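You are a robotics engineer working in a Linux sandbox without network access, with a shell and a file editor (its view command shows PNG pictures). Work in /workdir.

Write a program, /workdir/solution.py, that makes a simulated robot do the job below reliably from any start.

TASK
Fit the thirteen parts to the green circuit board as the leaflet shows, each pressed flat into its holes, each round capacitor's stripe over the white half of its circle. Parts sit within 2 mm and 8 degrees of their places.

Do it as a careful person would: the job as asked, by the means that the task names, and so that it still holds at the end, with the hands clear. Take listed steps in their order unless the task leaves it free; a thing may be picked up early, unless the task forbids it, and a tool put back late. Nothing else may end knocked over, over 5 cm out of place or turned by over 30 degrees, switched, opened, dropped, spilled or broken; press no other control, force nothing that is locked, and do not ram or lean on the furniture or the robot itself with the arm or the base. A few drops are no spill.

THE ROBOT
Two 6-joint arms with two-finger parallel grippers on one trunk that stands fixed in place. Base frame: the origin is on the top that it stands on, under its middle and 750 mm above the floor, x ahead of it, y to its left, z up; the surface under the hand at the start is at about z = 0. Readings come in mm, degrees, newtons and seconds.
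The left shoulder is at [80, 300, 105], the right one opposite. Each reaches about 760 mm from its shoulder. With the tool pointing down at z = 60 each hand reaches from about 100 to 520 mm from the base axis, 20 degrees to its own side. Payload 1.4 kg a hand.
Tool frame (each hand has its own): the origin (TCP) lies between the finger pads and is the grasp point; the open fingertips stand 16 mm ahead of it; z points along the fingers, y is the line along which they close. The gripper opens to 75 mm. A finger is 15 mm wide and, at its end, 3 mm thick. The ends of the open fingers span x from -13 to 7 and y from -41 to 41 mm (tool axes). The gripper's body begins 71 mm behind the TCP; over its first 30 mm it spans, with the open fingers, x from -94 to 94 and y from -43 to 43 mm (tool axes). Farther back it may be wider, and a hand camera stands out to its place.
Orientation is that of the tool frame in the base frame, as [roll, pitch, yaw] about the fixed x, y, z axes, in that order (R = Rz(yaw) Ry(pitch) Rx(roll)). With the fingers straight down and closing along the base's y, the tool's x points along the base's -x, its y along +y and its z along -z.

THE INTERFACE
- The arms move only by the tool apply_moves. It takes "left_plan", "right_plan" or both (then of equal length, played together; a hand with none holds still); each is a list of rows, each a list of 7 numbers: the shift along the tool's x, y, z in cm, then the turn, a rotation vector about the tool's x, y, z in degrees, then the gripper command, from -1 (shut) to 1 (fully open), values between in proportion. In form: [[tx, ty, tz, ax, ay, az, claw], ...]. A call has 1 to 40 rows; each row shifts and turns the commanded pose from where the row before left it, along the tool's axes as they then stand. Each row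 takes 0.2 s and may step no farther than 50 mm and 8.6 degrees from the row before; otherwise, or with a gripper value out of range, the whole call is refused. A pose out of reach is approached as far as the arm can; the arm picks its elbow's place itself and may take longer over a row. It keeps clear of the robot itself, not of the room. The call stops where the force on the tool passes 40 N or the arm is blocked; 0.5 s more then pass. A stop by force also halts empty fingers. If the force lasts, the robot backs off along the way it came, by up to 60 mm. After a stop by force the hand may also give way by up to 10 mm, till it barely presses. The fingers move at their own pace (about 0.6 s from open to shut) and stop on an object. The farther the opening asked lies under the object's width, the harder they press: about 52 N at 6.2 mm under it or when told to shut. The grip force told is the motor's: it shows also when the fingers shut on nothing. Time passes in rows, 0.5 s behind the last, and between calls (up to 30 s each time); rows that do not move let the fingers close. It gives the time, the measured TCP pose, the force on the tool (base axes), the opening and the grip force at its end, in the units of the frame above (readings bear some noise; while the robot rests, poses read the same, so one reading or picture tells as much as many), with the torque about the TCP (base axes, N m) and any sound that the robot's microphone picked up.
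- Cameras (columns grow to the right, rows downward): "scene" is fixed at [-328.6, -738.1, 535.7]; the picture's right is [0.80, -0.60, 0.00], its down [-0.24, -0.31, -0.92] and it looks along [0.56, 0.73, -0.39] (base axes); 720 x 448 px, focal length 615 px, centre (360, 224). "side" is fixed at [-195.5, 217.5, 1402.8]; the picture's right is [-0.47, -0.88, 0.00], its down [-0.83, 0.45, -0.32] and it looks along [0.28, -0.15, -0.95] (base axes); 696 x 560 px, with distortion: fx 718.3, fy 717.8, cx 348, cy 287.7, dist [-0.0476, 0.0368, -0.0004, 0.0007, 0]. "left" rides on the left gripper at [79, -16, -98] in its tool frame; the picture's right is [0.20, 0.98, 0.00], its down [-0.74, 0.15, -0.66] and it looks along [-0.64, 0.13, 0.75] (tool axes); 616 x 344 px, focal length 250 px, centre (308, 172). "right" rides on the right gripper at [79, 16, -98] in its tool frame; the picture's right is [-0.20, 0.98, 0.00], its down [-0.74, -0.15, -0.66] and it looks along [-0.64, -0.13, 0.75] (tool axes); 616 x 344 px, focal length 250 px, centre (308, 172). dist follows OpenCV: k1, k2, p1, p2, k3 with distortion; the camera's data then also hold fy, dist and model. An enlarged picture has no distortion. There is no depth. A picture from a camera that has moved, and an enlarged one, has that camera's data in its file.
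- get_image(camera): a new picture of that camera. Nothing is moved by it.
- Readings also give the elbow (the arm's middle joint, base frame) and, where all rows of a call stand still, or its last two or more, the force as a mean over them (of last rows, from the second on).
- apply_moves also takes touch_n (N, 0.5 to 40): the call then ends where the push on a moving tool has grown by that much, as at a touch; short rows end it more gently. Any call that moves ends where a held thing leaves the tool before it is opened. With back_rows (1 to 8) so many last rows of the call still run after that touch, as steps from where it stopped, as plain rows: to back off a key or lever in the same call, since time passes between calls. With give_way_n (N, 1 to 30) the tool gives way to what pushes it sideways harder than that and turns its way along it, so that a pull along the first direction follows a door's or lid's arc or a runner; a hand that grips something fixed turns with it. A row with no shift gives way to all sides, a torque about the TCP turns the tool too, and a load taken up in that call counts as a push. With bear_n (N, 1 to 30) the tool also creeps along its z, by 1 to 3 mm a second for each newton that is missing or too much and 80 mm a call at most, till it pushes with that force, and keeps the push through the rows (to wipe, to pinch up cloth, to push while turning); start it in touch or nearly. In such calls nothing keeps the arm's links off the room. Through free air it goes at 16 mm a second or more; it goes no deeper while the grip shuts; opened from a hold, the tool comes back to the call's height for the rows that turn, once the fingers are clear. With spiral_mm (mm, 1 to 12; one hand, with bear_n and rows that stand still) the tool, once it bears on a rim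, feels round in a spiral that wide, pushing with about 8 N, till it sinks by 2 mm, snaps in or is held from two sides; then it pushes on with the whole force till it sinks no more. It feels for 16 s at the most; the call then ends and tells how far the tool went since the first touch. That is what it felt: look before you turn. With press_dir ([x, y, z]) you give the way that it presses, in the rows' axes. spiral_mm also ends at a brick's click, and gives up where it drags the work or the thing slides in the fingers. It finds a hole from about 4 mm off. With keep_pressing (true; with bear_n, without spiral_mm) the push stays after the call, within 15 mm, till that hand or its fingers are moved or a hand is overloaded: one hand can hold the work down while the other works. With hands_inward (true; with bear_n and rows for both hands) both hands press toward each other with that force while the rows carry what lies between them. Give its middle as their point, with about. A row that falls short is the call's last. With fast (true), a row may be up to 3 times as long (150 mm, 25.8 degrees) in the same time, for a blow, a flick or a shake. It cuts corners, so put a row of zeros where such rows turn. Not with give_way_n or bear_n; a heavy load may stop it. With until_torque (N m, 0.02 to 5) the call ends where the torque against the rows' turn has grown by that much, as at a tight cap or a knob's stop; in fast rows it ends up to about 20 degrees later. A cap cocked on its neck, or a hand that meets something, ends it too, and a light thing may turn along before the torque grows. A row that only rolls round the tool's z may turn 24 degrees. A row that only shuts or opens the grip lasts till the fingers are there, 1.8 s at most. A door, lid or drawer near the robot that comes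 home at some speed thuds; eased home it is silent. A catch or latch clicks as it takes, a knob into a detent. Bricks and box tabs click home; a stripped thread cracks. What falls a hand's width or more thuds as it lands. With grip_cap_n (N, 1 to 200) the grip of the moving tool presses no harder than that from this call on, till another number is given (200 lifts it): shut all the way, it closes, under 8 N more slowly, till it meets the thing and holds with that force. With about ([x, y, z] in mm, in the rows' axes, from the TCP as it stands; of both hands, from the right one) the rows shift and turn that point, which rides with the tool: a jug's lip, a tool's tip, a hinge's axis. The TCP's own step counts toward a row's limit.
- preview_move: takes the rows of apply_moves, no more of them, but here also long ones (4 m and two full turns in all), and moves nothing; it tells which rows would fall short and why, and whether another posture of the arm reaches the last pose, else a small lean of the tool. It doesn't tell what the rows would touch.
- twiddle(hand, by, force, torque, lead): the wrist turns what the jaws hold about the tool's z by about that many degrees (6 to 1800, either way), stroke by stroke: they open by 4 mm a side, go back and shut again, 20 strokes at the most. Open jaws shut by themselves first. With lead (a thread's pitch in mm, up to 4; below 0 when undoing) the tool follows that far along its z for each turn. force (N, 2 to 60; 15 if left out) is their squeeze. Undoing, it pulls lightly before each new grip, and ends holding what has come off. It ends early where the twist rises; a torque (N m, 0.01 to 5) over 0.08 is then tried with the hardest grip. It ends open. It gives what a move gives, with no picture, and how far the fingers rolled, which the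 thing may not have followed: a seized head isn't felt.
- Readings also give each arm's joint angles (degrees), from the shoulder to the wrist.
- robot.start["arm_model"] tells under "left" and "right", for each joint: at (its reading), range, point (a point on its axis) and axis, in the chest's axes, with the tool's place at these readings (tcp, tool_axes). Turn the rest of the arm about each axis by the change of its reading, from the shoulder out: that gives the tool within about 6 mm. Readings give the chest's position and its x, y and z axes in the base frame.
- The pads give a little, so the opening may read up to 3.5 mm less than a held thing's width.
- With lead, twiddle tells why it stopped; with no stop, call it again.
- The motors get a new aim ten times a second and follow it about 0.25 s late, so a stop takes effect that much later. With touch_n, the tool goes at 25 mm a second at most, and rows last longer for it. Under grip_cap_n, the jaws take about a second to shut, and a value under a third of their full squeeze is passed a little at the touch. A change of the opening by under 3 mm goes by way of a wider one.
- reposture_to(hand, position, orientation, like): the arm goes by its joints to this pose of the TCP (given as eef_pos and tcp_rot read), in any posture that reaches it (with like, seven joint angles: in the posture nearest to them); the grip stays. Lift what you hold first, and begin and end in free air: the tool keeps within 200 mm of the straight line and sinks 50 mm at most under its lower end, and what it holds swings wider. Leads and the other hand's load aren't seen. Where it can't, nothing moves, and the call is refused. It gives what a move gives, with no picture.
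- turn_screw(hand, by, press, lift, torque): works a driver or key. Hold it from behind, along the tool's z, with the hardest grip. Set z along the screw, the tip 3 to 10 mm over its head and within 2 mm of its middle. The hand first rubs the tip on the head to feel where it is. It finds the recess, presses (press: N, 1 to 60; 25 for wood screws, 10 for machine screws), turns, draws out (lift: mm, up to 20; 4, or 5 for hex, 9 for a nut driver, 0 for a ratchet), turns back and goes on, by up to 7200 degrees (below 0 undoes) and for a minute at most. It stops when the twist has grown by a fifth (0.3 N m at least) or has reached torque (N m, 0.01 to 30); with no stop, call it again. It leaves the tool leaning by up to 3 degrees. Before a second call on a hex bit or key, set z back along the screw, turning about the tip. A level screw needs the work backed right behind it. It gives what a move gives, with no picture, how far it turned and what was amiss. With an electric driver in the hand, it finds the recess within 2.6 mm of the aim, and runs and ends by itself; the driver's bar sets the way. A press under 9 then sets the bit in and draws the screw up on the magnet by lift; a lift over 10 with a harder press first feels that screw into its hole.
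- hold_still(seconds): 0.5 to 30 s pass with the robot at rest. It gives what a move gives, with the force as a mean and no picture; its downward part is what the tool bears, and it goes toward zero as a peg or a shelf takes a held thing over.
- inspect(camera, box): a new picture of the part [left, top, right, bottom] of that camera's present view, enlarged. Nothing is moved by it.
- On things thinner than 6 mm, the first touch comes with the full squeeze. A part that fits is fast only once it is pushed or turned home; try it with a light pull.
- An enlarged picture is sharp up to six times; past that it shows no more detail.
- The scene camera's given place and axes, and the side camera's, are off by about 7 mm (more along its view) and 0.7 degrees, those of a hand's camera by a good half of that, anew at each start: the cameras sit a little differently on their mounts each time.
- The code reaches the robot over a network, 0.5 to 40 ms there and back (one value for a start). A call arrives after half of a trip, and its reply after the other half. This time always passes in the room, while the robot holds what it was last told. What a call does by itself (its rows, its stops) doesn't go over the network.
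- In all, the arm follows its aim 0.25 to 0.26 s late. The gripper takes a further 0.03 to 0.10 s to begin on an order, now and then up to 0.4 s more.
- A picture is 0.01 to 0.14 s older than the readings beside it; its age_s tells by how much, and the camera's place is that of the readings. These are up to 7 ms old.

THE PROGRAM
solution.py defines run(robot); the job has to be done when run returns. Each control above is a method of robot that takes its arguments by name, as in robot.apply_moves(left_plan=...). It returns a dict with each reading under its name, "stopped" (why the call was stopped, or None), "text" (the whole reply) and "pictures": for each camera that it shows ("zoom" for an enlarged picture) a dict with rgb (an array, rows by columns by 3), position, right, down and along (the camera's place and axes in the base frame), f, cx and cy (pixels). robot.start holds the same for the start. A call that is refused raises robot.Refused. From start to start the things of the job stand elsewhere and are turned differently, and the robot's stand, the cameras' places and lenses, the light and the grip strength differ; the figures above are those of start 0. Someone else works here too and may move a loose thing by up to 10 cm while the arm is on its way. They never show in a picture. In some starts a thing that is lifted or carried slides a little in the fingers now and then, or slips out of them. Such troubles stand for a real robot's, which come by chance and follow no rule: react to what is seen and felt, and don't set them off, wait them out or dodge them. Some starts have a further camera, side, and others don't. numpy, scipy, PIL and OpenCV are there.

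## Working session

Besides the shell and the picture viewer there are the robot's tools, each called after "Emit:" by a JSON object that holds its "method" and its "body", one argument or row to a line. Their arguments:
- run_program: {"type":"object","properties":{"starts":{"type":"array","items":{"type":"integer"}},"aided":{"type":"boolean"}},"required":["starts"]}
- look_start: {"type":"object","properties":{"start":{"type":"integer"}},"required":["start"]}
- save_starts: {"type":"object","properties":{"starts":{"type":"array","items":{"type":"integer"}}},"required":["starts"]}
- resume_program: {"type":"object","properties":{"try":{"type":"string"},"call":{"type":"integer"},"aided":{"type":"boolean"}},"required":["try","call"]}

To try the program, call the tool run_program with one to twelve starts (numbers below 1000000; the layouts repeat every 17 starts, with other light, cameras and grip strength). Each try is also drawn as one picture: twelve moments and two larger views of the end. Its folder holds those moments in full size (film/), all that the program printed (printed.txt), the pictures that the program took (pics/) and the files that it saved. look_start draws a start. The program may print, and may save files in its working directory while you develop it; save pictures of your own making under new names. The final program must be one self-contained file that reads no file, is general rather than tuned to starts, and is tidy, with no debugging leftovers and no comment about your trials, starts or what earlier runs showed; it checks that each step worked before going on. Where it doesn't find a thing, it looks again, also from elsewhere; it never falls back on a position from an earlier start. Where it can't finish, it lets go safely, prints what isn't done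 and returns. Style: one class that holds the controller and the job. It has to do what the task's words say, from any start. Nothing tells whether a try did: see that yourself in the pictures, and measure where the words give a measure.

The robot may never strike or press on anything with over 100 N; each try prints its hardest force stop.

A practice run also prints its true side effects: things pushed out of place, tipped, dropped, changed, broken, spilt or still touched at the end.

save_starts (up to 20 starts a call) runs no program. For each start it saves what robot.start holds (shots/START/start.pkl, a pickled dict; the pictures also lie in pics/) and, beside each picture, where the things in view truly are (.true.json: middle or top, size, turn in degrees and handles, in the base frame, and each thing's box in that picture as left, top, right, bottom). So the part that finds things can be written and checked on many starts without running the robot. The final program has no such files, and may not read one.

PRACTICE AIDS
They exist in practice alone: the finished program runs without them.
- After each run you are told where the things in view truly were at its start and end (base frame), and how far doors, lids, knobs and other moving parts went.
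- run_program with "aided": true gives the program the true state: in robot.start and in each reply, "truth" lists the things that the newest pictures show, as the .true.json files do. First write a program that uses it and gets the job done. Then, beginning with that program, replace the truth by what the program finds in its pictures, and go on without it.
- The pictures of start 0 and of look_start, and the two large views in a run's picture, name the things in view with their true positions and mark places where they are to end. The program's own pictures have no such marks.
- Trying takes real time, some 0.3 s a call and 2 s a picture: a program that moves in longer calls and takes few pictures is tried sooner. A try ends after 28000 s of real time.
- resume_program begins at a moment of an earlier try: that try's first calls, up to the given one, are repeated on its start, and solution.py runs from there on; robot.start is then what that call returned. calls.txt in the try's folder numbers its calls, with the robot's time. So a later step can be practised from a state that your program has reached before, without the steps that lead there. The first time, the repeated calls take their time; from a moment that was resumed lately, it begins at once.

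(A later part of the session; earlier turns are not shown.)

```bash
cd /workdir && cat src/f_board.py src/g_space.py src/h_errors.py
```

```text
# ---------------------------------------------------------------- the board

# The leaflet's steps in their order: a kind of part and its place, in the frame of the board's top face.
STEPS = (("terminal", 100, 26), ("inlet", -98, -24), ("varistor", -64, 22), ("film capacitor", -94, 22),
         ("coil", 90, -6), ("choke", -62, -24), ("small capacitor", 61, -6), ("small capacitor", 61, -34),
         ("small capacitor", 90, -34), ("transformer", 23, 0), ("large capacitor", -22, -24),
         ("silver heat sink", -24, 27), ("black heat sink", 62, 31))
BOARD_HALF, BOARD_HEIGHT = (108.0, 48.0), 22.0
CIRCLES = {"coil": 7.2, "small capacitor": 7.0, "large capacitor": 13.1}


def rectangle(half_x, half_y):
    return np.array([(-half_x, -half_y), (half_x, -half_y), (half_x, half_y), (-half_x, half_y)], float)


def arc(radius, start=0.0, end=360.0):
    a = np.radians(np.linspace(start, end, round(radius ** 0.6 * (end - start) / 40) + 1))
    return radius * np.c_[np.cos(a), np.sin(a)]


def board_lines():
    """The white lines on the board, as pairs of end points."""
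    strokes = []
    for name, u, v in STEPS:
        size, places = KINDS[name][:2]
        if name == "coil":
            own = [arc(CIRCLES[name])]
        elif name in CIRCLES:
            own, places = [arc(CIRCLES[name], -84, 84)], places[1:]
        else:
            own = [rectangle(size[0] / 2 + 0.5, size[1] / 2 + (1.5 if "sink" in name else 0.5))[[0, 1, 2, 3, 0]]]
        strokes += [stroke + (u, v) for stroke in own + [arc(1.4) + place for place in places]]
    ends = np.concatenate([np.stack([stroke[:-1], stroke[1:]], 1) for stroke in strokes])
    return np.pad(ends, ((0, 0), (0, 0), (0, 1)))


def board_model():
    lines = board_lines()
    return Record(edges=np.concatenate([mark(*ends, UP) for ends in lines]), middle=np.zeros(3), lines=lines, line_width=0.8, swell=1e-3,
                  body=bundle([faces_of(corners(*BOARD_HALF, (-1.6, -0.1)))]))


def flatten(view, frame, half, grain, image=None):
    """A view's picture as it lies on the plane z = 0 of a frame: columns along x, rows along y."""
    back = inv(view.camera) @ frame
    lens = np.array([[view.f, 0, view.centre[0]], [0, view.f, view.centre[1]], [0, 0, 1]])
    grid = np.array([[grain, 0, grain / 2 - half[0]], [0, grain, grain / 2 - half[1]], [0, 0, 1]])
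    plane = back[:3, [0, 1, 3]] @ grid
    size = round(2 * half[0] / grain), round(2 * half[1] / grain)
    flat = cv2.warpPerspective(view.rgb if image is None else image, lens @ plane, size, flags=cv2.INTER_LINEAR | cv2.WARP_INVERSE_MAP)
    flat[plane[2, 0] * np.arange(size[0]) + plane[2, 1] * np.arange(size[1])[:, None] + plane[2, 2] < 20] = 0
    return flat


def green_of(rgb):
    red, green, blue = np.moveaxis(rgb.astype(np.float32) + 4, -1, 0)
    return (green > 1.25 * red) & (green > 1.05 * blue)


def board_candidates(view):
    """Rough poses of the large green patches in a view."""
    frame, half, grain = shift(300, 100, BOARD_HEIGHT), (300, 700), 3.0
    green = cv2.morphologyEx(green_of(flatten(view, frame, half, grain)).astype(np.uint8), cv2.MORPH_CLOSE, np.ones((5, 5)))
    poses = []
    for outline in cv2.findContours(green, cv2.RETR_EXTERNAL, cv2.CHAIN_APPROX_SIMPLE)[0]:
        if 5000 < cv2.contourArea(outline) * grain ** 2 < 45000:
            centre, sides, angle = cv2.minAreaRect(outline)
            place = frame @ shift(*((np.array(centre) + 0.5) * grain - half), 0)
            poses += [place @ turn(0, 0, angle + 90 * (sides[1] > sides[0]) + flip) for flip in (0, 180)]
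    return poses


def match_print(model, view, guess, reach):
    """The pose near a guess at which the board's print best covers the white lines on green in a view."""
    grain, half = 1.5, np.array([114, 54])
    drawing = np.zeros(8 * half[::-1], np.uint8)
    cv2.polylines(drawing, np.round((model.lines[..., :2] + half) * 4).astype(np.int32), False, 255, 2)
    drawing = cv2.resize(drawing, None, fx=1 / 6, fy=1 / 6, interpolation=cv2.INTER_AREA)

    def lines(image):
        return cv2.GaussianBlur(np.minimum(cv2.morphologyEx(image, cv2.MORPH_TOPHAT, np.ones((5, 5))), 50).astype(np.float32), (0, 0), 1.1)

    pattern = lines(drawing)
    pattern -= cv2.GaussianBlur(pattern, (0, 0), 4)
    smooth = cv2.GaussianBlur(view.rgb, (0, 0), max(0.3, 0.4 * grain * view.f / distance(view.camera, guess)))
    toward = unit(view.camera[:3, 3] - guess[:3, 3]) * distance(view.camera, guess)
    best = (-np.inf, guess)
    for scale in (-0.05, 0.0, 0.05):
        for angle in np.arange(-3, 4) * 2.5:
            frame = shift(scale * toward) @ guess @ turn(0, 0, angle)
            flat = flatten(view, frame, half + reach, grain, smooth)
            near_green = cv2.blur(green_of(flat).astype(np.float32), (7, 7)) > 0.2
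            _, score, _, at = cv2.minMaxLoc(cv2.matchTemplate(lines(flat[..., 0]) * near_green, pattern, cv2.TM_CCORR))
            best = max(best, (score, frame @ shift(*(np.array(at) * grain - reach), 0)), key=lambda pair: pair[0])
    return best[1]


FAR = ((7.0, 3.5, 2.0), (4.5, 2.2, 1.2))


def locate_board(model, view, guess, reach):
    """The board's pose as a view shows it, from a guess that may be off by reach mm."""
    rough = match_print(model, view, guess, reach)
    loose = np.diag(1 / np.array([15.0, 15, 15, 4, 4, 4]) ** 2)
    blur = max(0.15, 0.35 * distance(view.camera, guess) / view.f)
    return refine(model, rough, [view], FAR + WIDE + ((1.5, 2 * blur, blur),) * 2, (rough, loose))


# ---------------------------------------------------------------- room for the arms

def block(frame, x, y, z, is_round=False):
    """An obstacle: a box, or a cylinder along z, over spans in a frame."""
    points = corners(x, y, z)
    return Record(pose=frame @ shift(points.mean(0)), half=np.ptp(points, axis=0) / 2, round=is_round)


def gaps(balls, blocks, horizon=40.0):
    """The least distance of each set of balls (..., n, 4) from the blocks, up to a horizon."""
    flat = balls.reshape(-1, 4).astype(np.float32)
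    least = np.full(len(flat), horizon, np.float32)
    for b in blocks:
        centre, reach = b.pose[:3, 3].astype(np.float32), (np.abs(b.pose[:3, :3]) @ b.half + horizon).astype(np.float32)
        k = np.flatnonzero(np.abs(flat[:, 2] - centre[2]) - flat[:, 3] < reach[2])
        for axis in (1, 0):
            k = k[np.abs(flat[k, axis] - centre[axis]) - flat[k, 3] < reach[axis]]
        local = np.abs((flat[k, :3] - centre) @ b.pose[:3, :3].astype(np.float32))
        if b.round:
            local[:, 0], local[:, 1] = np.hypot(local[:, 0], local[:, 1]), -1e3
        out = local - b.half
        outside = np.linalg.norm(np.maximum(out, 0), axis=1) + np.minimum(out.max(1), 0)
        least[k] = np.minimum(least[k], outside - flat[k, 3])
    return least.reshape(balls.shape[:-1]).min(-1)


def place_balls(T, balls):
    centres = carry(T, balls[:, :3])
    return np.concatenate([centres, np.broadcast_to(balls[:, 3:], centres.shape[:-1] + (1,))], -1)


def ball_gaps(one, two):
    """The least distance between two sets of balls."""
    a, b = one.astype(np.float32), two.astype(np.float32)
    apart = a[..., :3] @ np.swapaxes(-2 * b[..., :3], -1, -2)
    apart += (a[..., :3] ** 2).sum(-1)[..., :, None]
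    apart += (b[..., :3] ** 2).sum(-1)[..., None, :]
    np.sqrt(np.abs(apart, out=apart), out=apart)
    apart -= b[..., None, :, 3]
    return (apart.min(-1) - a[..., 3]).min(-1)


@lru_cache(maxsize=None)
def finger_skin(width):
    """Points all over the fingers, densest at their tips, as balls without size."""
    rows = []
    for z in (16, 13, 10, 6.5, 3, -1, -6, -12, -18, -24, -31, -38, -45, -52):
        low, high, inner, outer = (np.interp(-z, -FINGER[:, 0], FINGER[:, k]) for k in range(1, 5))
        for x in np.linspace(low, high, int((high - low) / (4 + 0.2 * (16 - z))) + 2):
            rows += [(x, side * (width / 2 + y), z, 0.0) for side in (-1, 1) for y in (inner, outer)]
    return np.array(rows)


def finger_balls(width):
    """A few balls that cover the fingers."""
    cover = ((0, 1, 11, 8), (-7, 2, 0, 14), (-6, 5, -18, 15), (-26, 5, -20, 14), (-8, 10, -44, 19), (-38, 10, -44, 21), (-74, 12, -58, 21))
    return np.array([(x, side * (width / 2 + y), z, r) for side in (-1, 1) for x, y, z, r in cover])


@lru_cache(maxsize=None)
def hand_balls(hand):
    """Balls that cover the gripper's body, its camera and the wrist, in the tool frame."""
    camera = camera_mount(hand)[:3, 3] + (6, 0, -5)
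    balls = [(x, y, -80, 20) for x in (-76, -44, -11) for y in (-26, 0, 26)]
    balls += [(-44, 0, z, r) for z, r in ((-105, 36), (-135, 36), (-166, 44))] + [(*camera, 22)]
    return np.array(balls + [(*(camera + t * ((-44, 0, -135) - camera)), 15) for t in (0.22, 0.42, 0.62)], float)


UPPER_BALLS = ((0.35, 46), (0.6, 44), (0.8, 48))
FORE_BALLS = ((0, 0, 58), (32, 34, 58), (72, 58, 56), (125, 60, 46), (170, 60, 44), (210, 60, 42), (245, 60, 46))
WRIST_BALLS = ((-38, 22, 46), (0, 62, 42))
LINKS = len(UPPER_BALLS + FORE_BALLS + WRIST_BALLS)


def arm_balls(hand, foot, q, tool_balls):
    """Balls that cover an arm, first its links and then its hand, at joint angles."""
    T, points, axes = chain(hand, q)
    shoulder, elbow, pitch, wrist = (points[..., k, :] for k in (1, 2, 3, 4))
    fore = axis_rot(2, -SIDE[hand] * q[..., 0]) @ axis_rot(1, q[..., 1] + q[..., 2] - 90)
    links = [(shoulder + t * (elbow - shoulder), r) for t, r in UPPER_BALLS]
    links += [(elbow + along * fore[..., 0] + up * fore[..., 2], r) for along, up, r in FORE_BALLS]
    links += [(wrist + along * unit(wrist - pitch) + up * SIDE[hand] * axes[..., 4, :], r) for along, up, r in WRIST_BALLS]
    centres = carry(foot, np.stack([centre for centre, _ in links], -2))
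    radii = np.broadcast_to([[r] for _, r in links], centres.shape[:-1] + (1,))
    return np.concatenate([np.concatenate([centres, radii], -1), place_balls(foot @ T, tool_balls)], -2)


def stand_blocks():
    """The bench, the trunk and the arms' feet."""
    blocks = [block(np.eye(4), 2000, 2000, (-200, 0)), block(np.eye(4), 54, 54, (0, 55), True),
              block(shift(7, 0, 80) @ turn(0, -26, 0), 35, 35, (-40, 700), True)]
    for hand in HANDS:
        foot = shift(BASE_X, SIDE[hand] * BASE_Y, 0)
        blocks += [block(foot, 44, 104, (0, 5)), block(foot, 48, 48, (0, 140), True)]
    return blocks


def guard_blocks():
    """Roughly the room round the trunk and the arms' feet that the robot keeps its hands out of."""
    blocks = [block(shift(-13, 0, 0), 68, 68, (0, 72), True)]
    for hand in HANDS:
        foot = shift(BASE_X, SIDE[hand] * BASE_Y, 0)
        blocks += [block(foot, 40, 119, (0, 57)), block(foot, 76, 76, (0, 130), True)]
    return blocks


def joint_path(hand, corners_q, pace=1.0):
    """Joint angles along straight joint moves, in steps that fit a row."""
    path = []
    for a, b in zip(corners_q, corners_q[1:]):
        T = forward(hand, np.linspace(a, b, 13))
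        strides = np.maximum(distance(T[:-1], T[1:]) / 42, angle_between(T[:-1], T[1:]) / 7.5)
        path.append(np.linspace(a, b, int(12 * strides.max() / pace) + 2)[1:])
    return np.concatenate(path)


# ---------------------------------------------------------------- how the arms differ from their readings

# An arm's errors, as usual values and spreads. For each joint: its offset, its bend under the arm's weight, its bend
# under the motor's pull, its play toward that pull and its play toward the weight. Then the camera's mount and the arm's foot.
USUAL_ERRORS = np.r_[np.zeros(6), 0, 0.05, 0.05, 0.33, 0.39, 0.25, 0.16, 0.08, 0.04, 0.09, 0.13, 0.14,
                     0.08, np.zeros(5), 0, 0.22, 0.05, 0.13, 0.12, 0.07, np.zeros(6), 0, 0, -1.0, 0, -0.9, 0]
ERROR_SPREAD = np.r_[0.3, 0.4, 0.5, 2.0, 1.2, 2.4, 0.01, 0.02, 0.07, 0.1, 0.2, 0.35, 0.08, 0.04, 0.02, 0.04, 0.08, 0.07,
                     0.04, 0.04, 0.03, 0.02, 0.05, 0.04, 0.01, 0.12, 0.06, 0.05, 0.05, 0.12,
                     3.0, 3.0, 4.0, 0.3, 0.3, 0.2, 9.0, 1.5, 1.5, 0.1, 0.45, 0.01]


def error_causes(hand, q, trail):
    """What each of a joint's five errors grows with; trail is the reading less the command."""
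    torque = gravity_torque(hand, q)
    trail = np.clip(trail + np.zeros_like(torque), -4, 4)
    return np.stack([np.ones_like(torque), torque, trail, np.clip(trail / 0.15, -1, 1), np.tanh(torque / 0.1)], -2)


def arm_model(hand, errors):
    """An arm as its errors make it."""
    base = shift(BASE_X, SIDE[hand] * BASE_Y, 0)
    return Record(errors=errors, joints=errors[:30].reshape(5, 6), mount=camera_mount(hand) @ twist(errors[30:36]),
                  foot=base @ twist(errors[36:]) @ inv(base))


def friction_lag(hand, q):
    """How far each moving joint usually trails its command."""
    return np.array([0.45, 0.25, 0.2, 0.78, 1.1, 0.9]) + np.array([0, 0.15, 0.18, 0.45, 0, 0]) * np.abs(gravity_torque(hand, q))


def sighting(view, fit):
    """What one view of the board tells about the camera's pose."""
    back = np.kron(np.eye(2), view.camera[:3, :3].T)
    spread = 2 * back @ fit.spread @ back.T + np.diag([0.35] * 3 + [0.1] * 3) ** 2
    return Record(hand=view.hand, q=view.q, causes=error_causes(view.hand, view.q, view.trail), seen=inv(view.camera) @ fit.pose,
                  weights=np.linalg.inv(np.linalg.cholesky(spread)))


def fit_errors(sightings, board, errors):
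    """The level board's pose and both arms' errors that best explain the sightings."""
    count = len(USUAL_ERRORS)
    spread = np.r_[100, 100, 0.5, 20, ERROR_SPREAD, ERROR_SPREAD]
    usual = np.r_[board[:2, 3], BOARD_HEIGHT, np.degrees(np.arctan2(board[1, 0], board[0, 0])), USUAL_ERRORS, USUAL_ERRORS]
    x = np.r_[usual[:4], errors["left"], errors["right"]]

    def misfit(hand, own, values):
        arm = arm_model(hand, values[4:])
        camera = arm.foot @ forward(hand, own.q + (own.causes * arm.joints).sum(1)) @ arm.mount
        seen = inv(camera) @ shift(values[:3]) @ turn(0, 0, values[3])
        return np.einsum("nij,nj->ni", own.weights, np.c_[seen[:, :3, 3] - own.seen[:, :3, 3], rotvec(seen @ inv(own.seen))]).ravel()

    for tolerance in (30.0, 8.0, 3.0, 3.0):
        information, pull = np.diag(spread ** -2.0), (usual - x) / spread ** 2
        for k, hand in enumerate(HANDS):
            seen_by = [s for s in sightings if s.hand == hand]
            if seen_by:
                own = Record(**{name: np.array([getattr(s, name) for s in seen_by]) for name in ("q", "causes", "seen", "weights")})
                columns = np.r_[0:4, 4 + k * count:4 + (k + 1) * count]
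                left = misfit(hand, own, x[columns])
                J = np.array([misfit(hand, own, x[columns] + step) - left for step in 0.01 * np.eye(len(columns))]) / 0.01
                trust = 1 / (1 + (left / tolerance) ** 2)
                information[np.ix_(columns, columns)] += (J * trust) @ J.T
                pull[columns] -= J @ (trust * left)
        x += np.linalg.solve(information, pull)
    return shift(x[:3]) @ turn(0, 0, x[3]), dict(zip(HANDS, x[4:].reshape(2, -1)))
```

```bash
cd /workdir && cat src/i_grasps.py src/j_bench.py
```

```text
# ---------------------------------------------------------------- grasps, as tool poses in a part's frame

TIP = FINGER[0, 0]
TIP_MIDDLE = FINGER[0, 1:3].mean()


def grasp_width(kind, G):
    return np.full(G.shape[:-2], kind.size[0]) if kind.round else kind.size[np.argmax(np.abs(G[..., :3, 1]), -1)]


def grasps(kind, P, lean):
    """The grasps of a part at the pose P in which the tool leans by so many degrees at most."""
    up = P[2, :3]
    azimuths = np.degrees(np.arctan2(up[1], up[0])) + np.arange(0, 360, 15) if kind.round else np.arange(0, 360, 90)
    R = (axis_rot(2, azimuths - 90)[:, None] @ TOOL_DOWN @ axis_rot(1, np.arange(-180, 180, 10))).reshape(-1, 3, 3)
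    R = R[(R[:, :, 2] @ up < -np.cos(np.radians(lean))) & (np.abs(R[:, :, 1] @ up) < (0.3 if kind.round else 0.55))]
    k, side, depth = (a.ravel() for a in np.meshgrid(np.arange(len(R)), np.arange(-14, 15, 2.0), (7, 8.5, 10, 11.5, 13, 16, 20)))
    near = ((kind.body - kind.centre) @ R)[..., 2].min(1)
    G = pose(R[k], kind.centre + np.einsum("nij,nj->ni", R[k], np.c_[side - TIP_MIDDLE, 0 * side, near[k] + depth - TIP]))
    return G[(np.abs(G[:, 2, 2]) < 0.7) | (np.abs(side) <= 4 + depth * np.abs(G[:, 2, 0]))]


def pad_cover(kind, G):
    """The area (mm2) by which a finger's pad lies on the part, and how far that area's middle is off the part's axis."""
    steps = (np.arange(12) + 0.5) / 12
    across = unit(np.cross(G[:, :3, 1], UP))
    breadth = np.full(len(G), 5.0) if kind.round else np.abs(across) @ kind.size
    a, z = (m.ravel() for m in np.meshgrid(steps - 0.5, steps * kind.size[2]))
    spots = (across * breadth[:, None])[:, None] * a[:, None] + UP * z[:, None]
    x, _, z = np.moveaxis((spots - G[:, None, :3, 3]) @ G[:, :3, :3], -1, 0)
    inside = np.minimum.reduce([TIP - z, z + 8, FINGER[0, 2] - x, (x - np.interp(-z, -FINGER[:, 0], FINGER[:, 1])) * 0.7])
    under = ramp(inside, -0.5, 2.0)
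    return under.mean(1) * breadth * kind.size[2] * (2 if kind.round else 1), under @ a * breadth / np.maximum(under.sum(1), 1e-6)


def shortfall(value, least, good):
    """A cost that is 0 from a good value on, 1 at the least value and endless below it."""
    return np.where(value < least, np.inf, ramp(value, good, least) ** 2)


def hold_cost(kind, G):
    """How poorly grasps hold a part."""
    area, off = np.concatenate([pad_cover(kind, some) for some in batches(G, 500)], axis=1)
    return 3 * shortfall(area, 16, 12 * kind.size.prod() ** (1 / 3) - 90) + (off / (1.5 if kind.round else 7)) ** 2


def squared(kind, grip):
    """A part's pose in the tool frame once the pads have centred it and laid themselves flat on it."""
    R = grip[:3, :3]
    normal = unit(R[:, :2] @ R[1, :2]) if kind.round else R[:, np.argmax(np.abs(R[1]))]
    centre = carry(grip, [kind.centre])[0]
    R = rot(np.degrees(np.arcsin(np.cross(normal * np.sign(normal[1]), (0, 1, 0))))) @ R
    return pose(R, centre * (1, 0, 1) - R @ kind.centre)


def part_block(kind, T):
    half = kind.size / 2
    return block(T, half[0], half[1], (0, kind.size[2]), kind.round)


def skin_gaps(T, widths, blocks):
    """How far the fingers, at each pose and opening, stay from the blocks."""
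    least, widths = np.empty(len(T)), np.round(widths + np.zeros(len(T)))
    for width in np.unique(widths):
        least[widths == width] = np.concatenate([gaps(place_balls(some, finger_skin(width)), blocks, 12.0) for some in batches(T[widths == width], 500)])
    return least


def hand_gaps(one, one_width, two, two_width, D):
    """The gap between two grippers' fingers and that between their bodies, with the second at poses D in the first's frame."""
    least = []
    for width, other, T in ((one_width, two_width, D), (two_width, one_width, inv(D))):
        pack, skin = finger_screen(round(float(width))), finger_skin(round(float(other)))
        points = carry(T, skin[skin[:, 2] > -25, :3]).reshape(-1, 3).T.astype(np.float32)
        heights = [(planes[:, :3] @ points + planes[:, 3:]).max(0) for planes in np.split(pack.planes, pack.first[1:])]
        least.append(np.min(heights, axis=0).reshape(len(D), -1).min(1))
    rear = [finger_balls(width)[finger_balls(width)[:, 2] < -30] for width in (one_width, two_width)]
    bodies = ball_gaps(np.r_[hand_balls(one), rear[0]], place_balls(D, np.r_[hand_balls(two), rear[1]]))
    return np.minimum(*least), bodies


def varied(G, cost, count):
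    """The cheapest grasps that differ from each other by more than a small shift along the fingers."""
    order, chosen = np.argsort(cost)[:np.isfinite(cost).sum()], []
    while len(order) and len(chosen) < count:
        chosen.append(order[0])
        apart = carry(inv(G[order[0]]), G[order, :3, 3]) / (1.0, 1.0, 4.0)
        order = order[(np.linalg.norm(apart, axis=1) > 1.5) | (angle_between(G[order], G[order[0]]) > 12)]
    return np.array(chosen, int)


def unrolled(kind, P, former):
    """The turn about its own axis that takes a round part's frame from P back to its former roll."""
    return turn(0, 0, rotvec(inv(P) @ former)[2] * kind.round)


def seating(kind, seat, P, eye):
    """What one view tells about a held part that is pushed against its seat; only its distance from the eye is unsure."""
    E = inv(seat) @ P
    ray = unit(E[:3, 3] - carry(inv(seat), [eye])[0])
    off = carry(E, kind.tips) - kind.tips
    depths = np.linspace(-4, 4, 81)
    moved = off + depths[:, None, None] * ray
    stray, height = np.linalg.norm(moved[..., :2].mean(1), axis=-1), moved[..., 2].mean(1)
    tilt = np.degrees(np.arccos(min(E[2, 2], 1.0)))
    return Record(home=((stray < 0.5) & (np.abs(height) < 0.6)).any() and tilt < 5, entered=((stray < 0.7) & (height < 4.0)).any(),
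                  deep=((stray < 0.7) & (height < 2.0)).any(),
                  to_surface=seat[:3, :3] @ ray * np.clip((PIN_LENGTH - off[:, 2].min()) / ray[2], -3, 3),
                  off=off.mean(0), ray=ray, turn=rotvec(E))


def sits_well(found):
    """Whether a part that has this pose against its seat is flat on the board and straight in its place."""
    turned = rotvec(found)
    return np.hypot(*found[:2, 3]) < 1.5 and found[2, 3] < 1.2 and np.hypot(*turned[:2]) < 4.5 and abs(turned[2]) < 5.5


# ---------------------------------------------------------------- a map of the bench

CELL = 3.0


def floor_heights(fixtures, spots):
    """The height of what lies under some spots."""
    return np.max([2 * b.half[2] * covered(b, spots) for b in fixtures], axis=0)


def fixture_blocks(board):
    """The two foam plates beside the board, its holder, and the four tabs that fix that to the bench."""
    base = board @ shift(0, 0, -board[2, 3])
    plates = [block(base @ shift(u, 0, 0), 83, 94, (0, 14)) for u in (-245, 245)]
    tabs = [block(base @ shift(u, v, 0), 13, 7, (0, 2.5)) for u, v in rectangle(109, 70)]
    return plates + [block(base, 123.5, 63.5, (0, board[2, 3]))] + tabs


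def bench_cells(board):
    """The middles of the map's cells: rows along x, columns along y."""
    x, y = np.meshgrid(np.arange(-45, 560, CELL), board[1, 3] + np.arange(-600, 600, CELL), indexing="ij")
    return np.dstack([x, y, 0 * x])


def covered(b, points, margin=0.0):
    """Which points lie over or under a block that stands upright."""
    return (np.abs((points - b.pose[:3, 3]) @ b.pose[:3, :2]) < b.half[:2] + margin).all(-1)


def block_screen(b, shrink=0.0):
    half = b.half - shrink
    points = lathe([(half[0], -half[2]), (half[0], half[2])], sides=10) if b.round else corners(*half)
    return b.pose, bundle([faces_of(points)])


def sight_weights(view, cells, screens):
    """The pixels at which a view shows the cells, and how much it counts for each."""
    pixels, depth = project(view, cells)
    eye = view.camera[:3, 3]
    rays, arms = cells - eye, view.arms[:, :3] - eye
    weight = ramp(-unit(rays)[..., 2], 0.35, 0.85) * ramp(np.linalg.norm(rays, axis=-1), 800, 350)
    shown = in_picture(view, pixels, 3) & (depth > 40) & (weight > 0)
    along = unit(rays[shown]) @ arms.T
    shown[shown] = ((along < 0) | ((arms ** 2).sum(1) - along ** 2 > view.arms[:, 3] ** 2)).all(1)
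    for grow, some in ((3.0, view.screens), (0.5, screens)):
        for frame, pack in some:
            back = inv(frame)
            shown[shown] = ~hidden(pack, carry(back, cells[shown]), carry(back, [eye])[0], grow)
    return pixels, weight * shown


def chart_bench(views, cells, fixtures):
    """For each cell: how surely something lies on the bench or the plate there, how pale that is, and whether it was seen."""
    on_plate = covered(fixtures[0], cells) | covered(fixtures[1], cells)
    points = cells + UP * (3 + 14 * on_plate[..., None])
    screens = [block_screen(b) for b in fixtures]
    odd, pale, total = np.zeros((3, *on_plate.shape))
    for view in views:
        pixels, weight = sight_weights(view, points, screens)
        slopes = np.sqrt(sum((cv2.Sobel(tones(view), cv2.CV_32F, *d, scale=0.125) ** 2).sum(-1) for d in ((1, 0), (0, 1))))
        rough, shade = sample(cv2.blur(slopes, (3, 3)), pixels), sample(tones(view), pixels)
        light, tint = shade[..., 0], shade[..., 1:] / shade[..., :1]
        for floor in (on_plate, ~on_plate):
            usual = floor & (weight > 0) & (cells[..., 0] < 380) & (rough < 0.02)
            if usual.sum() > 150:
                change, level = tint - np.median(tint[usual], axis=0), light / np.median(light[usual])
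                cream = ramp(level, 1.05, 1.15) * ramp(change[..., 1], 0.015, 0.035) * ramp(change[..., 1], 0.14, 0.1)
                signs = ramp(np.linalg.norm(change, axis=-1), 0.04, 0.08), ramp(rough / light, 0.02, 0.04), ramp(level, 0.72, 0.6)
                odd += weight * floor * np.maximum.reduce([*signs, cream])
                pale += weight * floor * cream
                total += weight * floor
    odd = cv2.GaussianBlur((odd + 0.02) / (total + 0.02), (0, 0), 0.7)
    seen = total > 0.03
    core = (cv2.blur(ramp(odd, 0.4, 0.7) * (seen | (cells[..., 0] > 385)), (21, 21)) > 0.96).astype(np.uint8)
    large, fringe = (cv2.dilate(core, np.ones((size, size))) > 0 for size in (21, 25))
    _, patches, sizes, _ = cv2.connectedComponentsWithStats((odd <= 0.5).astype(np.uint8), connectivity=4)
    solid = (odd > 0.5) | (sizes[patches, cv2.CC_STAT_AREA] < 170)
    return Record(cells=cells, odd=odd, pale=pale / (total + 0.02), large=large, fringe=fringe, small=solid & seen & ~fringe)


def wall_block(x, y, leaning):
    """What stands on the bench from x on: a card that leans back, or low things."""
    return block(shift(x, 0, 0) @ turn(0, 18 * leaning, 0), (0, 300), y, (0, 300 if leaning else 85))


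def back_blocks(chart):
    """Blocks over the large things at the back of the bench, with the ragged bits that hang on to them."""
    x, y = chart.cells[:, 0, 0], chart.cells[0, :, 1]
    ragged = (blob_depths(chart) > 2) & ((x > 410) & (x < 520))[:, None]
    _, patches = cv2.connectedComponents(cv2.dilate((ragged | chart.fringe).astype(np.uint8), np.ones((5, 5))))
    ragged &= np.isin(patches, patches[chart.large]) & (cv2.dilate(chart.large.astype(np.uint8), np.ones((1, 61))) > 0)
    taken = (chart.large | ragged | (x > 540)[:, None]) & (x > 360)[:, None]
    front = np.argmax(taken, axis=0)
    behind = np.minimum(front + np.arange(2, 10)[:, None], len(x) - 1)
    leaning = cv2.blur(np.take_along_axis(chart.pale, behind, 0), (15, 1)).mean(0) > 0.25
    leaning = cv2.morphologyEx(leaning[None].astype(np.uint8), cv2.MORPH_CLOSE, np.ones((1, 41)))[0] > 0
    blocks, first = [], 0
    for k in range(1, len(y) + 1):
        if k == len(y) or leaning[k] != leaning[first] or np.ptp(front[first:k + 1]) > 2 + (k - first < 10) * 12:
            ends = y[first] - (CELL if first else 1000), y[k - 1] + (CELL if k < len(y) else 1000)
            blocks.append(wall_block(x[front[first:k].min()] + CELL, ends, leaning[first]))
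            first = k
    return blocks


def blob_depths(chart):
    """How deep each cell lies inside a small thing."""
    return CELL * (cv2.distanceTransform(chart.small.astype(np.uint8), cv2.DIST_L2, 5) - 0.5)


def blob_blocks(chart):
    """Blocks over the small things on a chart."""
    blocks = []
    cores = (blob_depths(chart) > 8) & (chart.cells[..., 0] < 510)
    for outline in cv2.findContours(cores.astype(np.uint8), cv2.RETR_EXTERNAL, cv2.CHAIN_APPROX_SIMPLE)[0]:
        middle, sides, angle = cv2.minAreaRect(outline[:, 0, ::-1])
        frame = shift(chart.cells[0, 0] + CELL * np.r_[middle, 0]) @ turn(0, 0, angle)
        blocks.append(block(frame, *(CELL * np.array(sides) / 2 + 7), (0, 30)))
    return blocks


def footprint(kind, P, cells, margin):
    """Which cells lie under a part, or within a margin of that."""
    outline = (carry(P, np.r_[kind.body, kind.tips])[:, :2] - cells[0, 0, :2]) / CELL
    mask = np.zeros(cells.shape[:2], np.uint8)
    cv2.fillConvexPoly(mask, cv2.convexHull(np.round(outline[:, ::-1]).astype(np.int32)), 1)
    return cv2.dilate(mask, np.ones((3, 3)), iterations=round(margin / CELL)) > 0
```

```bash
cd /workdir && cat src/m_control.py src/n_calibrate.py
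```

```text
# ---------------------------------------------------------------- the controller and the job

REST = np.array([-55.0, -3.0, 96.0, 74.0, 90.0, 0.0])
SHOULDER = np.array([0.0, 1, 0, 0, 0, 0])
PUSHES = (5.0, 14.0, 23.0)
DETOUR, HOPELESS = 14.0, 24.0
CRUISE = 52.0


class Trouble(Exception):
    """A step did not go as meant."""


class NoWay(Trouble):
    """An arm found no free way, and is where it was."""


class Missing(Trouble):
    """A part does not lie as it was thought to."""


class BoardFitter:
    """The controller of both arms, and the job."""

    def __init__(self, robot):
        self.robot = robot
        self.reply = robot.start
        self.rng = np.random.default_rng(0)
        self.aim = {hand: self.reading(hand) for hand in HANDS}
        self.width = {hand: OPEN for hand in HANDS}
        self.arm = {hand: arm_model(hand, USUAL_ERRORS) for hand in HANDS}
        self.white = {hand: np.ones(3) for hand in HANDS}
        self.held = {hand: None for hand in HANDS}
        self.kinds = {name: build_kind(name) for name in KINDS}
        self.print_model = board_model()
        self.board = None
        self.sightings = []
        self.parts = []
        self.stances = {}
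        self.heard = {"snap": 0, "pop": 0}
        self.calls = {hand: 0 for hand in HANDS}
        self.goals, self.failures = [], []
        self.fixed, self.guard = stand_blocks(), guard_blocks()
        self.fixtures, self.oddments = [], []
        self.walls = [wall_block(380, 2000, True), wall_block(385, 2000, False)]

    # ------------------------------------------------------------ readings

    def reading(self, hand):
        R = Rotation.from_euler("xyz", self.reply[hand + "_tcp_rot"], degrees=True).as_matrix()
        return pose(R, self.reply[hand + "_eef_pos"])

    def opening(self, hand):
        return float(self.reply[hand + "_gripper_width"])

    def joints(self, hand):
        return inverse(hand, self.reading(hand))[0]

    def aimed_joints(self, hand):
        return inverse(hand, self.aim[hand])[0]

    def joint_errors(self, hand, q, trail=0.0):
        return (error_causes(hand, q, trail) * self.arm[hand].joints).sum(-2)

    def true_joints(self, hand):
        q = self.joints(hand)
        return q + self.joint_errors(hand, q, q - self.aimed_joints(hand))

    def motor_joints(self, hand, q, trail=0.0):
        """The readings at which the joints truly stand at q."""
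        return q - self.joint_errors(hand, q - self.arm[hand].joints[0], trail)

    def tool_at(self, hand, q):
        return self.arm[hand].foot @ forward(hand, q)

    def tool(self, hand):
        """The tool's true pose."""
        return self.tool_at(hand, self.true_joints(hand))

    def solve(self, hand, T):
        """True joint angles for tool poses, and the room that their readings have within the joints' ranges."""
        q, room = inverse(hand, inv(self.arm[hand].foot) @ T)
        motor = q - self.arm[hand].joints[0]
        return q, np.minimum(room + 3, np.minimum(motor - JOINT_LOW, JOINT_HIGH - motor).min(-1))

    # ------------------------------------------------------------ pictures

    def look(self, hand, target=None, span=None):
        """A view from a hand's camera; with a target, enlarged to show so many mm around it from top to bottom."""
        if target is None:
            picture = self.robot.get_image(camera=hand)["pictures"][hand]
        else:
            whole = self.lens(hand, self.tool(hand))
            pixel, depth = project(whole, np.asarray(target, float))
            size = np.array(whole.rgb.shape[1::-1])
            half = size / 2 * np.clip(span * whole.f / depth / size[1], 1 / 6, 1)
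            middle = np.clip(pixel + 0.5, half, size - half)
            picture = self.robot.inspect(camera=hand, box=np.r_[middle - half, middle + half].round(2).tolist())["pictures"]["zoom"]
        axes = rot(rotvec(np.stack([picture[name] for name in ("right", "down", "along")], 1)))
        q = inverse(hand, pose(axes @ camera_mount(hand)[:3, :3].T, self.reply[hand + "_eef_pos"]))[0]
        view = Record(rgb=picture["rgb"], f=picture["f"], centre=np.array([picture["cx"], picture["cy"]]) - 0.5, tones=None,
                      hand=hand, q=q, trail=q - self.aimed_joints(hand), white=self.white[hand], doubt=1e-3)
        view.tool = self.tool_at(hand, q + self.joint_errors(hand, q, view.trail))
        view.camera = view.tool @ self.arm[hand].mount
        view.screens = [(view.tool, finger_screen(round(self.opening(hand))))]
        if distance(self.tool(OTHER[hand]), view.camera) < 350:
            view.screens.append((self.tool(OTHER[hand]), finger_screen(round(self.opening(OTHER[hand])))))
        return view

    def lens(self, hand, T):
        """The frame of a hand camera's whole picture at a tool pose."""
        picture = self.robot.start["pictures"][hand]
        return Record(rgb=picture["rgb"], f=picture["f"], centre=np.array([picture["cx"], picture["cy"]]) - 0.5,
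                      camera=T @ self.arm[hand].mount)

    def shown(self, hand, T, points, border=12):
        """Which points a hand's camera shows, clear of its own fingers, from each of many tool poses."""
        view = self.lens(hand, np.eye(4))
        local = carry(inv(T), points)
        pixels, depth = project(view, local)
        shown = in_picture(view, pixels, border) & (depth > 50)
        shown[shown] = ~hidden(finger_screen(round(self.width[hand])), local[shown], view.camera[:3, 3], 3.0)
        return shown

    def viewpoints(self, hand, points, near, far, steep, count=3000, margin=18.0, axes=np.eye(3)):
        """Free postures from which a hand's camera shows most of some points, and the camera's places there.

        It looks from a range of distances, and from a range of angles over the x-y plane of some axes.
        """
        target = np.mean(points, axis=0)
        rise = np.degrees(np.arcsin(self.rng.uniform(*np.sin(np.radians(steep)), count)))
        around, roll = axis_rot(2, self.rng.uniform(0, 360, (2, count)))
        facing = axes @ around @ axis_rot(1, 90 + rise) @ roll
        askance = rot(self.rng.uniform(-1, 1, (count, 3)) * (20, 25, 0))
        eyes = target - facing[:, :, 2] * self.rng.uniform(near, far, (count, 1))
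        T = pose(facing @ askance, eyes) @ inv(self.arm[hand].mount)
        q, room = self.solve(hand, T)
        k = np.flatnonzero(room > 6)
        k = k[self.shown(hand, T[k], points).mean(1) > 0.8]
        k = k[self.height(hand, q[k]) > CRUISE + 5]
        k = k[self.clearance(hand, q[k]) > margin]
        return q[k], eyes[k]

    # ------------------------------------------------------------ room

    def tool_balls(self, hand):
        balls = [finger_balls(self.width[hand]), hand_balls(hand)]
        part = self.held[hand]
        if part:
            balls.append(place_balls(part.grip, part.kind.balls))
        return np.concatenate(balls)

    def body(self, hand, q=None):
        return arm_balls(hand, self.arm[hand].foot, self.true_joints(hand) if q is None else q, self.tool_balls(hand))

    def blocks(self, without=None):
        return self.fixed + self.fixtures + self.walls + self.oddments + [p.block for p in self.parts if p.block and p is not without]

    @staticmethod
    def room_around(balls, blocks, other):
        """How far an arm's balls stay from blocks, from the arm itself and from other balls."""
        itself = ball_gaps(balls[..., :3, :], balls[..., LINKS:, :]) + 10
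        other = other + (np.arange(other.shape[-2]) < LINKS)[:, None] * (0, 0, 0, 20)
        return np.minimum(np.minimum(gaps(balls[..., 3:, :], blocks), itself), ball_gaps(balls, other))

    def clearance(self, hand, q):
        return self.room_around(self.body(hand, q), self.blocks() + self.guard, self.body(OTHER[hand]))

    def height(self, hand, q):
        """How high the lowest point of a hand and its load is."""
        balls = place_balls(self.tool_at(hand, q), self.tool_balls(hand))
        return (balls[..., 2] - balls[..., 3]).min(-1)

    def route(self, hand, start, goal, margin=14.0):
        """Corners of a free path between true joint angles, or None."""
        tests = [(measure, np.minimum(measure(hand, np.array([start, goal])) - 1.5, least), least)
                 for measure, least in ((self.height, CRUISE), (self.clearance, margin))]

        def free(way):
            path = np.r_[[start], joint_path(hand, [start, *way], 0.4)]
            T = forward(hand, path)
            near = np.stack([distance(T, T[k]) + 2 * angle_between(T, T[k]) for k in (0, -1)], 1)
            return all((measure(hand, path) >= np.minimum((ends + 0.12 * near).min(1), least)).all() for measure, ends, least in tests)

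        if free([goal]):
            return [goal]
        ends = forward(hand, np.array([start, goal]))
        for spread in (0.3, 0.6, 1.0, 1.6):
            lifts = self.rng.normal(size=(50, 1, 3)) * 40 + self.rng.normal(size=(50, 2, 3)) * 20 + (-20, 0, 70)
            pairs, room = inverse(hand, pose(None, spread * lifts) @ ends @ shift(0, 0, -30 * spread))
            pairs = pairs[room.min(1) > -60].clip(JOINT_LOW + 6, JOINT_HIGH - 6)
            middles = (start + goal) / 2 + spread * (self.rng.normal(size=(50, 1, 6)) * (12, 15, 15, 25, 20, 25) + (0, -12, 0, -10, 0, 0))
            middles = middles.clip(JOINT_LOW + 6, JOINT_HIGH - 6)
            ways = [*pairs, *middles, *(np.array([a, m[0], b]) for (a, b), m in zip(pairs, middles))]
            for way in sorted(ways, key=lambda way: np.abs(np.diff([start, *way, goal], axis=0)).max(1).sum()):
                if self.clearance(hand, way).min() > tests[1][1].min() and free([*way, goal]):
                    return [*way, goal]
        return None

    # ------------------------------------------------------------ moves

    def rows(self, hand, aims):
        """The plan that takes a hand's commanded pose through some poses, with its wanted opening or its grip."""
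        claw = -1.0 if self.held[hand] else float(np.clip(2 * self.width[hand] / OPEN - 1, -1, 1))
        poses = np.concatenate([[self.aim[hand]], aims])
        steps = untwist(inv(poses[:-1]) @ poses[1:]) / [10, 10, 10, 1, 1, 1]
        return {hand + "_plan": [row + [claw] for row in steps.tolist()]}

    def permitted(self, hand, commands):
        """How many of some closely spaced joint commands the robot's own guard lets pass."""
        picks = np.unique(np.linspace(0, len(commands) - 1, 40).round().astype(int))
        text = self.robot.preview_move(**self.rows(hand, forward(hand, commands[picks])))["text"]
        short = re.search(r"fall short: rows? (\d+)", text)
        return picks[int(short[1]) - 1] if short else len(commands)

    def follow(self, hand, commands):
        """Lead the joints' commands through these values."""
        aims = forward(hand, joint_path(hand, [self.aimed_joints(hand), *commands]))
        for some in np.split(aims, range(40, len(aims), 40)):
            self.reply = self.robot.apply_moves(**self.rows(hand, some))
            self.aim[hand] = some[-1]
            self.calls[hand] += 1
            for sound in self.heard:
                self.heard[sound] += sound in str(self.reply.get("heard"))
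            if self.reply["stopped"] or "out of reach" in self.reply["text"]:
                reason = "was stopped" if self.reply["stopped"] else "fell short"
                self.aim[hand] = self.reading(hand)
                self.resume(hand)
                self.check_hold(hand)
                raise Trouble(f"the {hand} arm {reason}")

    def resume(self, hand, after=0):
        """Set the commanded pose anew, to where the tool is: it drifts over many calls, and is unknown after a stop."""
        if self.calls[hand] >= after:
            with suppress(self.robot.Refused):
                T = self.reading(hand)
                self.reply = self.robot.reposture_to(hand=hand, position=list(self.reply[hand + "_eef_pos"]),
                                                     orientation=list(self.reply[hand + "_tcp_rot"]),
                                                     like=list(self.reply[hand + "_joint angles"]))
                self.aim[hand], self.calls[hand] = T, 0

    def set_fingers(self, hand, width):
        self.width[hand] = min(width, OPEN)
        self.follow(hand, [self.aimed_joints(hand)] * 2)

    def travel(self, hand, goal, onward=()):
        """Go through free air to true joint angles, provided that the arm may go on from there to some tool poses."""
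        self.resume(hand, after=10)
        start = self.true_joints(hand)
        for margin in (14.0, 26.0, 40.0):
            way = self.route(hand, start, goal, margin)
            if way is None:
                break
            way = np.array([start, *way])
            leads = np.clip(np.diff(way, axis=0), -1, 1) * friction_lag(hand, way[1:])
            path = joint_path(hand, [self.aimed_joints(hand), *(self.motor_joints(hand, way[1:], -leads) + leads)])
            further = [self.motor_joints(hand, self.solve(hand, T)[0]) for T in onward]
            whole = np.r_[path, joint_path(hand, [path[-1], path[-1], *further])]
            passed = self.permitted(hand, whole)
            if passed == len(whole):
                return self.run_along(hand, np.r_[[self.aimed_joints(hand)], path])
            if passed >= len(path) - 1:
                break
        raise NoWay(f"no free way for the {hand} arm")

    def run_along(self, hand, path):
        """Follow a path of joint commands and ease in at its end; if something is in the way, go back."""
        try:
            self.follow(hand, np.r_[path[1:-1], path[-2] + (path[-1] - path[-2]) * np.array([[0.7], [0.93], [1.0]])])
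        except Missing:
            raise
        except Trouble as trouble:
            reached = np.argmin(np.abs(path - self.joints(hand)).max(1))
            self.follow(hand, path[:max(reached, 1)][::-1])
            self.resume(hand)
            raise NoWay(trouble) from None

    def approach(self, hand, hover, T):
        """Travel to a hover from which the tool is to go on to T. Should the step fail, such poses are avoided."""
        self.goals.append((hand, T))
        self.travel(hand, self.solve(hand, hover)[0], [T])

    def tour(self, hand, postures):
        """Go to each of some postures that has a free way, the nearest first, and yield there."""
        todo = list(postures)
        if todo:
            self.rest(OTHER[hand])
        while todo:
            try:
                self.travel(hand, todo.pop(np.argmin(np.abs(todo - self.true_joints(hand)).max(1))))
            except NoWay:
                continue
            yield

    def is_out(self, hand):
        return np.abs(self.true_joints(hand) - REST).max() > 6

    def rest(self, hand):
        if self.is_out(hand):
            self.travel(hand, REST)

    def straight(self, hand, T, stride):
        """Commands that take the tool straight to a true pose, each joint's leading by its friction."""
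        start = self.tool(hand)
        count = int(max(distance(start, T), 2 * angle_between(start, T)) / stride) + 2
        q, room = self.solve(hand, blend(start, T, np.sin(np.pi / 2 * np.linspace(0, 1, count + 1)[1:] ** 1.2)))
        if room.min() < -2:
            raise Trouble(f"the {hand} arm can't reach that far")
        lead = np.clip((q[-1] - self.true_joints(hand)) / 0.3, -1, 1) * friction_lag(hand, q[-1])
        return self.motor_joints(hand, np.r_[q, q[-1:]], -lead) + lead

    def glide(self, hand, T, stride=10.0, bias=0.0):
        self.follow(hand, self.straight(hand, T, stride) + bias)

    def lift_for(self, hand, T):
        """The shortest way up from a tool pose, past the fingers' sides, that leaves them well clear of all things."""
        lifts = unit(UP - T[:3, 1] * T[2, 1]) * np.arange(16, 70, 3)[:, None]
        hovers = pose(None, lifts) @ T
        clear = np.minimum(skin_gaps(hovers, self.width[hand], self.blocks()), 11)
        return lifts[np.argmax(clear + 3 * np.minimum(self.solve(hand, hovers)[1] - 2, 0))]

    def hover_for(self, hand, T, back):
        """A pose, back from T by a vector and a little askew, from which every joint has some way to go to T."""
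        hovers = shift(back) @ T @ twist(self.rng.uniform(-1, 1, (200, 6)) * (1.0, 1.0, 1.0, 3.0, 3.0, 3.0))
        q, room = self.solve(hand, hovers)
        way = np.abs(q - self.solve(hand, T)[0]) / (0.7, 1.5, 1.5, 1.5, 1.5, 1.5)
        return hovers[np.argmax(np.minimum(way, 1.2).min(1) + 0.1 * np.minimum(way, 1).sum(1) + np.minimum(room - 3, 0))]

    def joint_miss(self, hand, T):
        return np.clip(self.solve(hand, T)[0] - self.true_joints(hand), -1.2, 1.2)

    def dock(self, hand, hover, T, tolerance):
        """Come by a hover to a pose, anew until the fingertips lie within a tolerance along the tool's axes."""
        bias = 0.0
        for attempt in range(5):
            self.glide(hand, hover)
            self.glide(hand, T, 6.0, bias)
            miss = carry(inv(T) @ self.tool(hand), [[0, 0, TIP]])[0] - (0, 0, TIP)
            if (np.abs(miss) < np.multiply(tolerance, 1 + 0.3 * attempt)).all():
                return
            if np.linalg.norm(miss) > 7 - attempt:
                break
            bias = np.clip(bias + 0.7 * self.joint_miss(hand, T), -1.5, 1.5)
        self.glide(hand, hover)
        raise Trouble(f"the {hand} fingers did not get to their place")

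    # ------------------------------------------------------------ finding the board, and the arms' errors by it

    def withdraw(self):
        """Bring both hands back from where they start."""
        for hand in HANDS:
            self.resume(hand)
            back = inverse(hand, pose(TOOL_DOWN, [250, self.reading(hand)[1, 3], 140]))[0]
            self.follow(hand, [back])
            self.rest(hand)

    def sight_board(self, hand, guess, reach):
        """Look at the board and keep what that tells; False if it doesn't show."""
        view = self.look(hand, guess[:3, 3], 150 + reach)
        fit = locate_board(self.print_model, view, guess, reach)
        if fit and fit.support > 0.45 and fit.length > 250:
            self.sightings.append(sighting(view, fit))
            self.board = fit.pose if self.board is None else self.board
            return True
        return False

    def learn_errors(self):
        self.board, errors = fit_errors(self.sightings, self.board, {hand: self.arm[hand].errors for hand in HANDS})
        self.arm = {hand: arm_model(hand, errors[hand]) for hand in HANDS}

    def find_board(self):
        for y in (150, 400, -150, 0, 280, -350, 550):
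            hand = "left" if y > 0 else "right"
            q, eyes = self.viewpoints(hand, corners(60, 150, 0.0) + (270, y, 0), 260, 360, (55, 90), 6000)
            if len(q):
                self.rest(OTHER[hand])
                self.travel(hand, q[np.argmax(eyes[:, 2])])
                if any(self.sight_board(hand, guess, 45) for guess in board_candidates(self.look(hand))):
                    return self.learn_errors()
        raise Trouble("the board was not found")

    def calibrate(self, hand, count=20):
        """Look at the board from many different postures."""
        self.rest(OTHER[hand])
        points = carry(self.board, [(u, v, 0) for _, u, v in STEPS])
        q = self.viewpoints(hand, points, 150, 520, (28, 90), 16000, 24.0)[0]
        spaced, apart, todo = q / (15, 20, 25, 30, 30, 45), np.full(len(q), 1e9), []
        for _ in range(min(count, len(q))):
            k = np.argmax(apart)
            apart = np.minimum(apart, np.linalg.norm(spaced - spaced[k], axis=1))
            todo.append(q[k])
        for _ in self.tour(hand, todo):
            seen = sum(s.hand == hand for s in self.sightings)
            if self.sight_board(hand, self.board, 50 if seen < 3 else 18) and (seen < 4 or seen % 4 == 0):
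                self.learn_errors()
        self.learn_errors()
        if sum(s.hand == hand for s in self.sightings) < 5:
            raise Trouble(f"the {hand} camera saw too little of the board")
```

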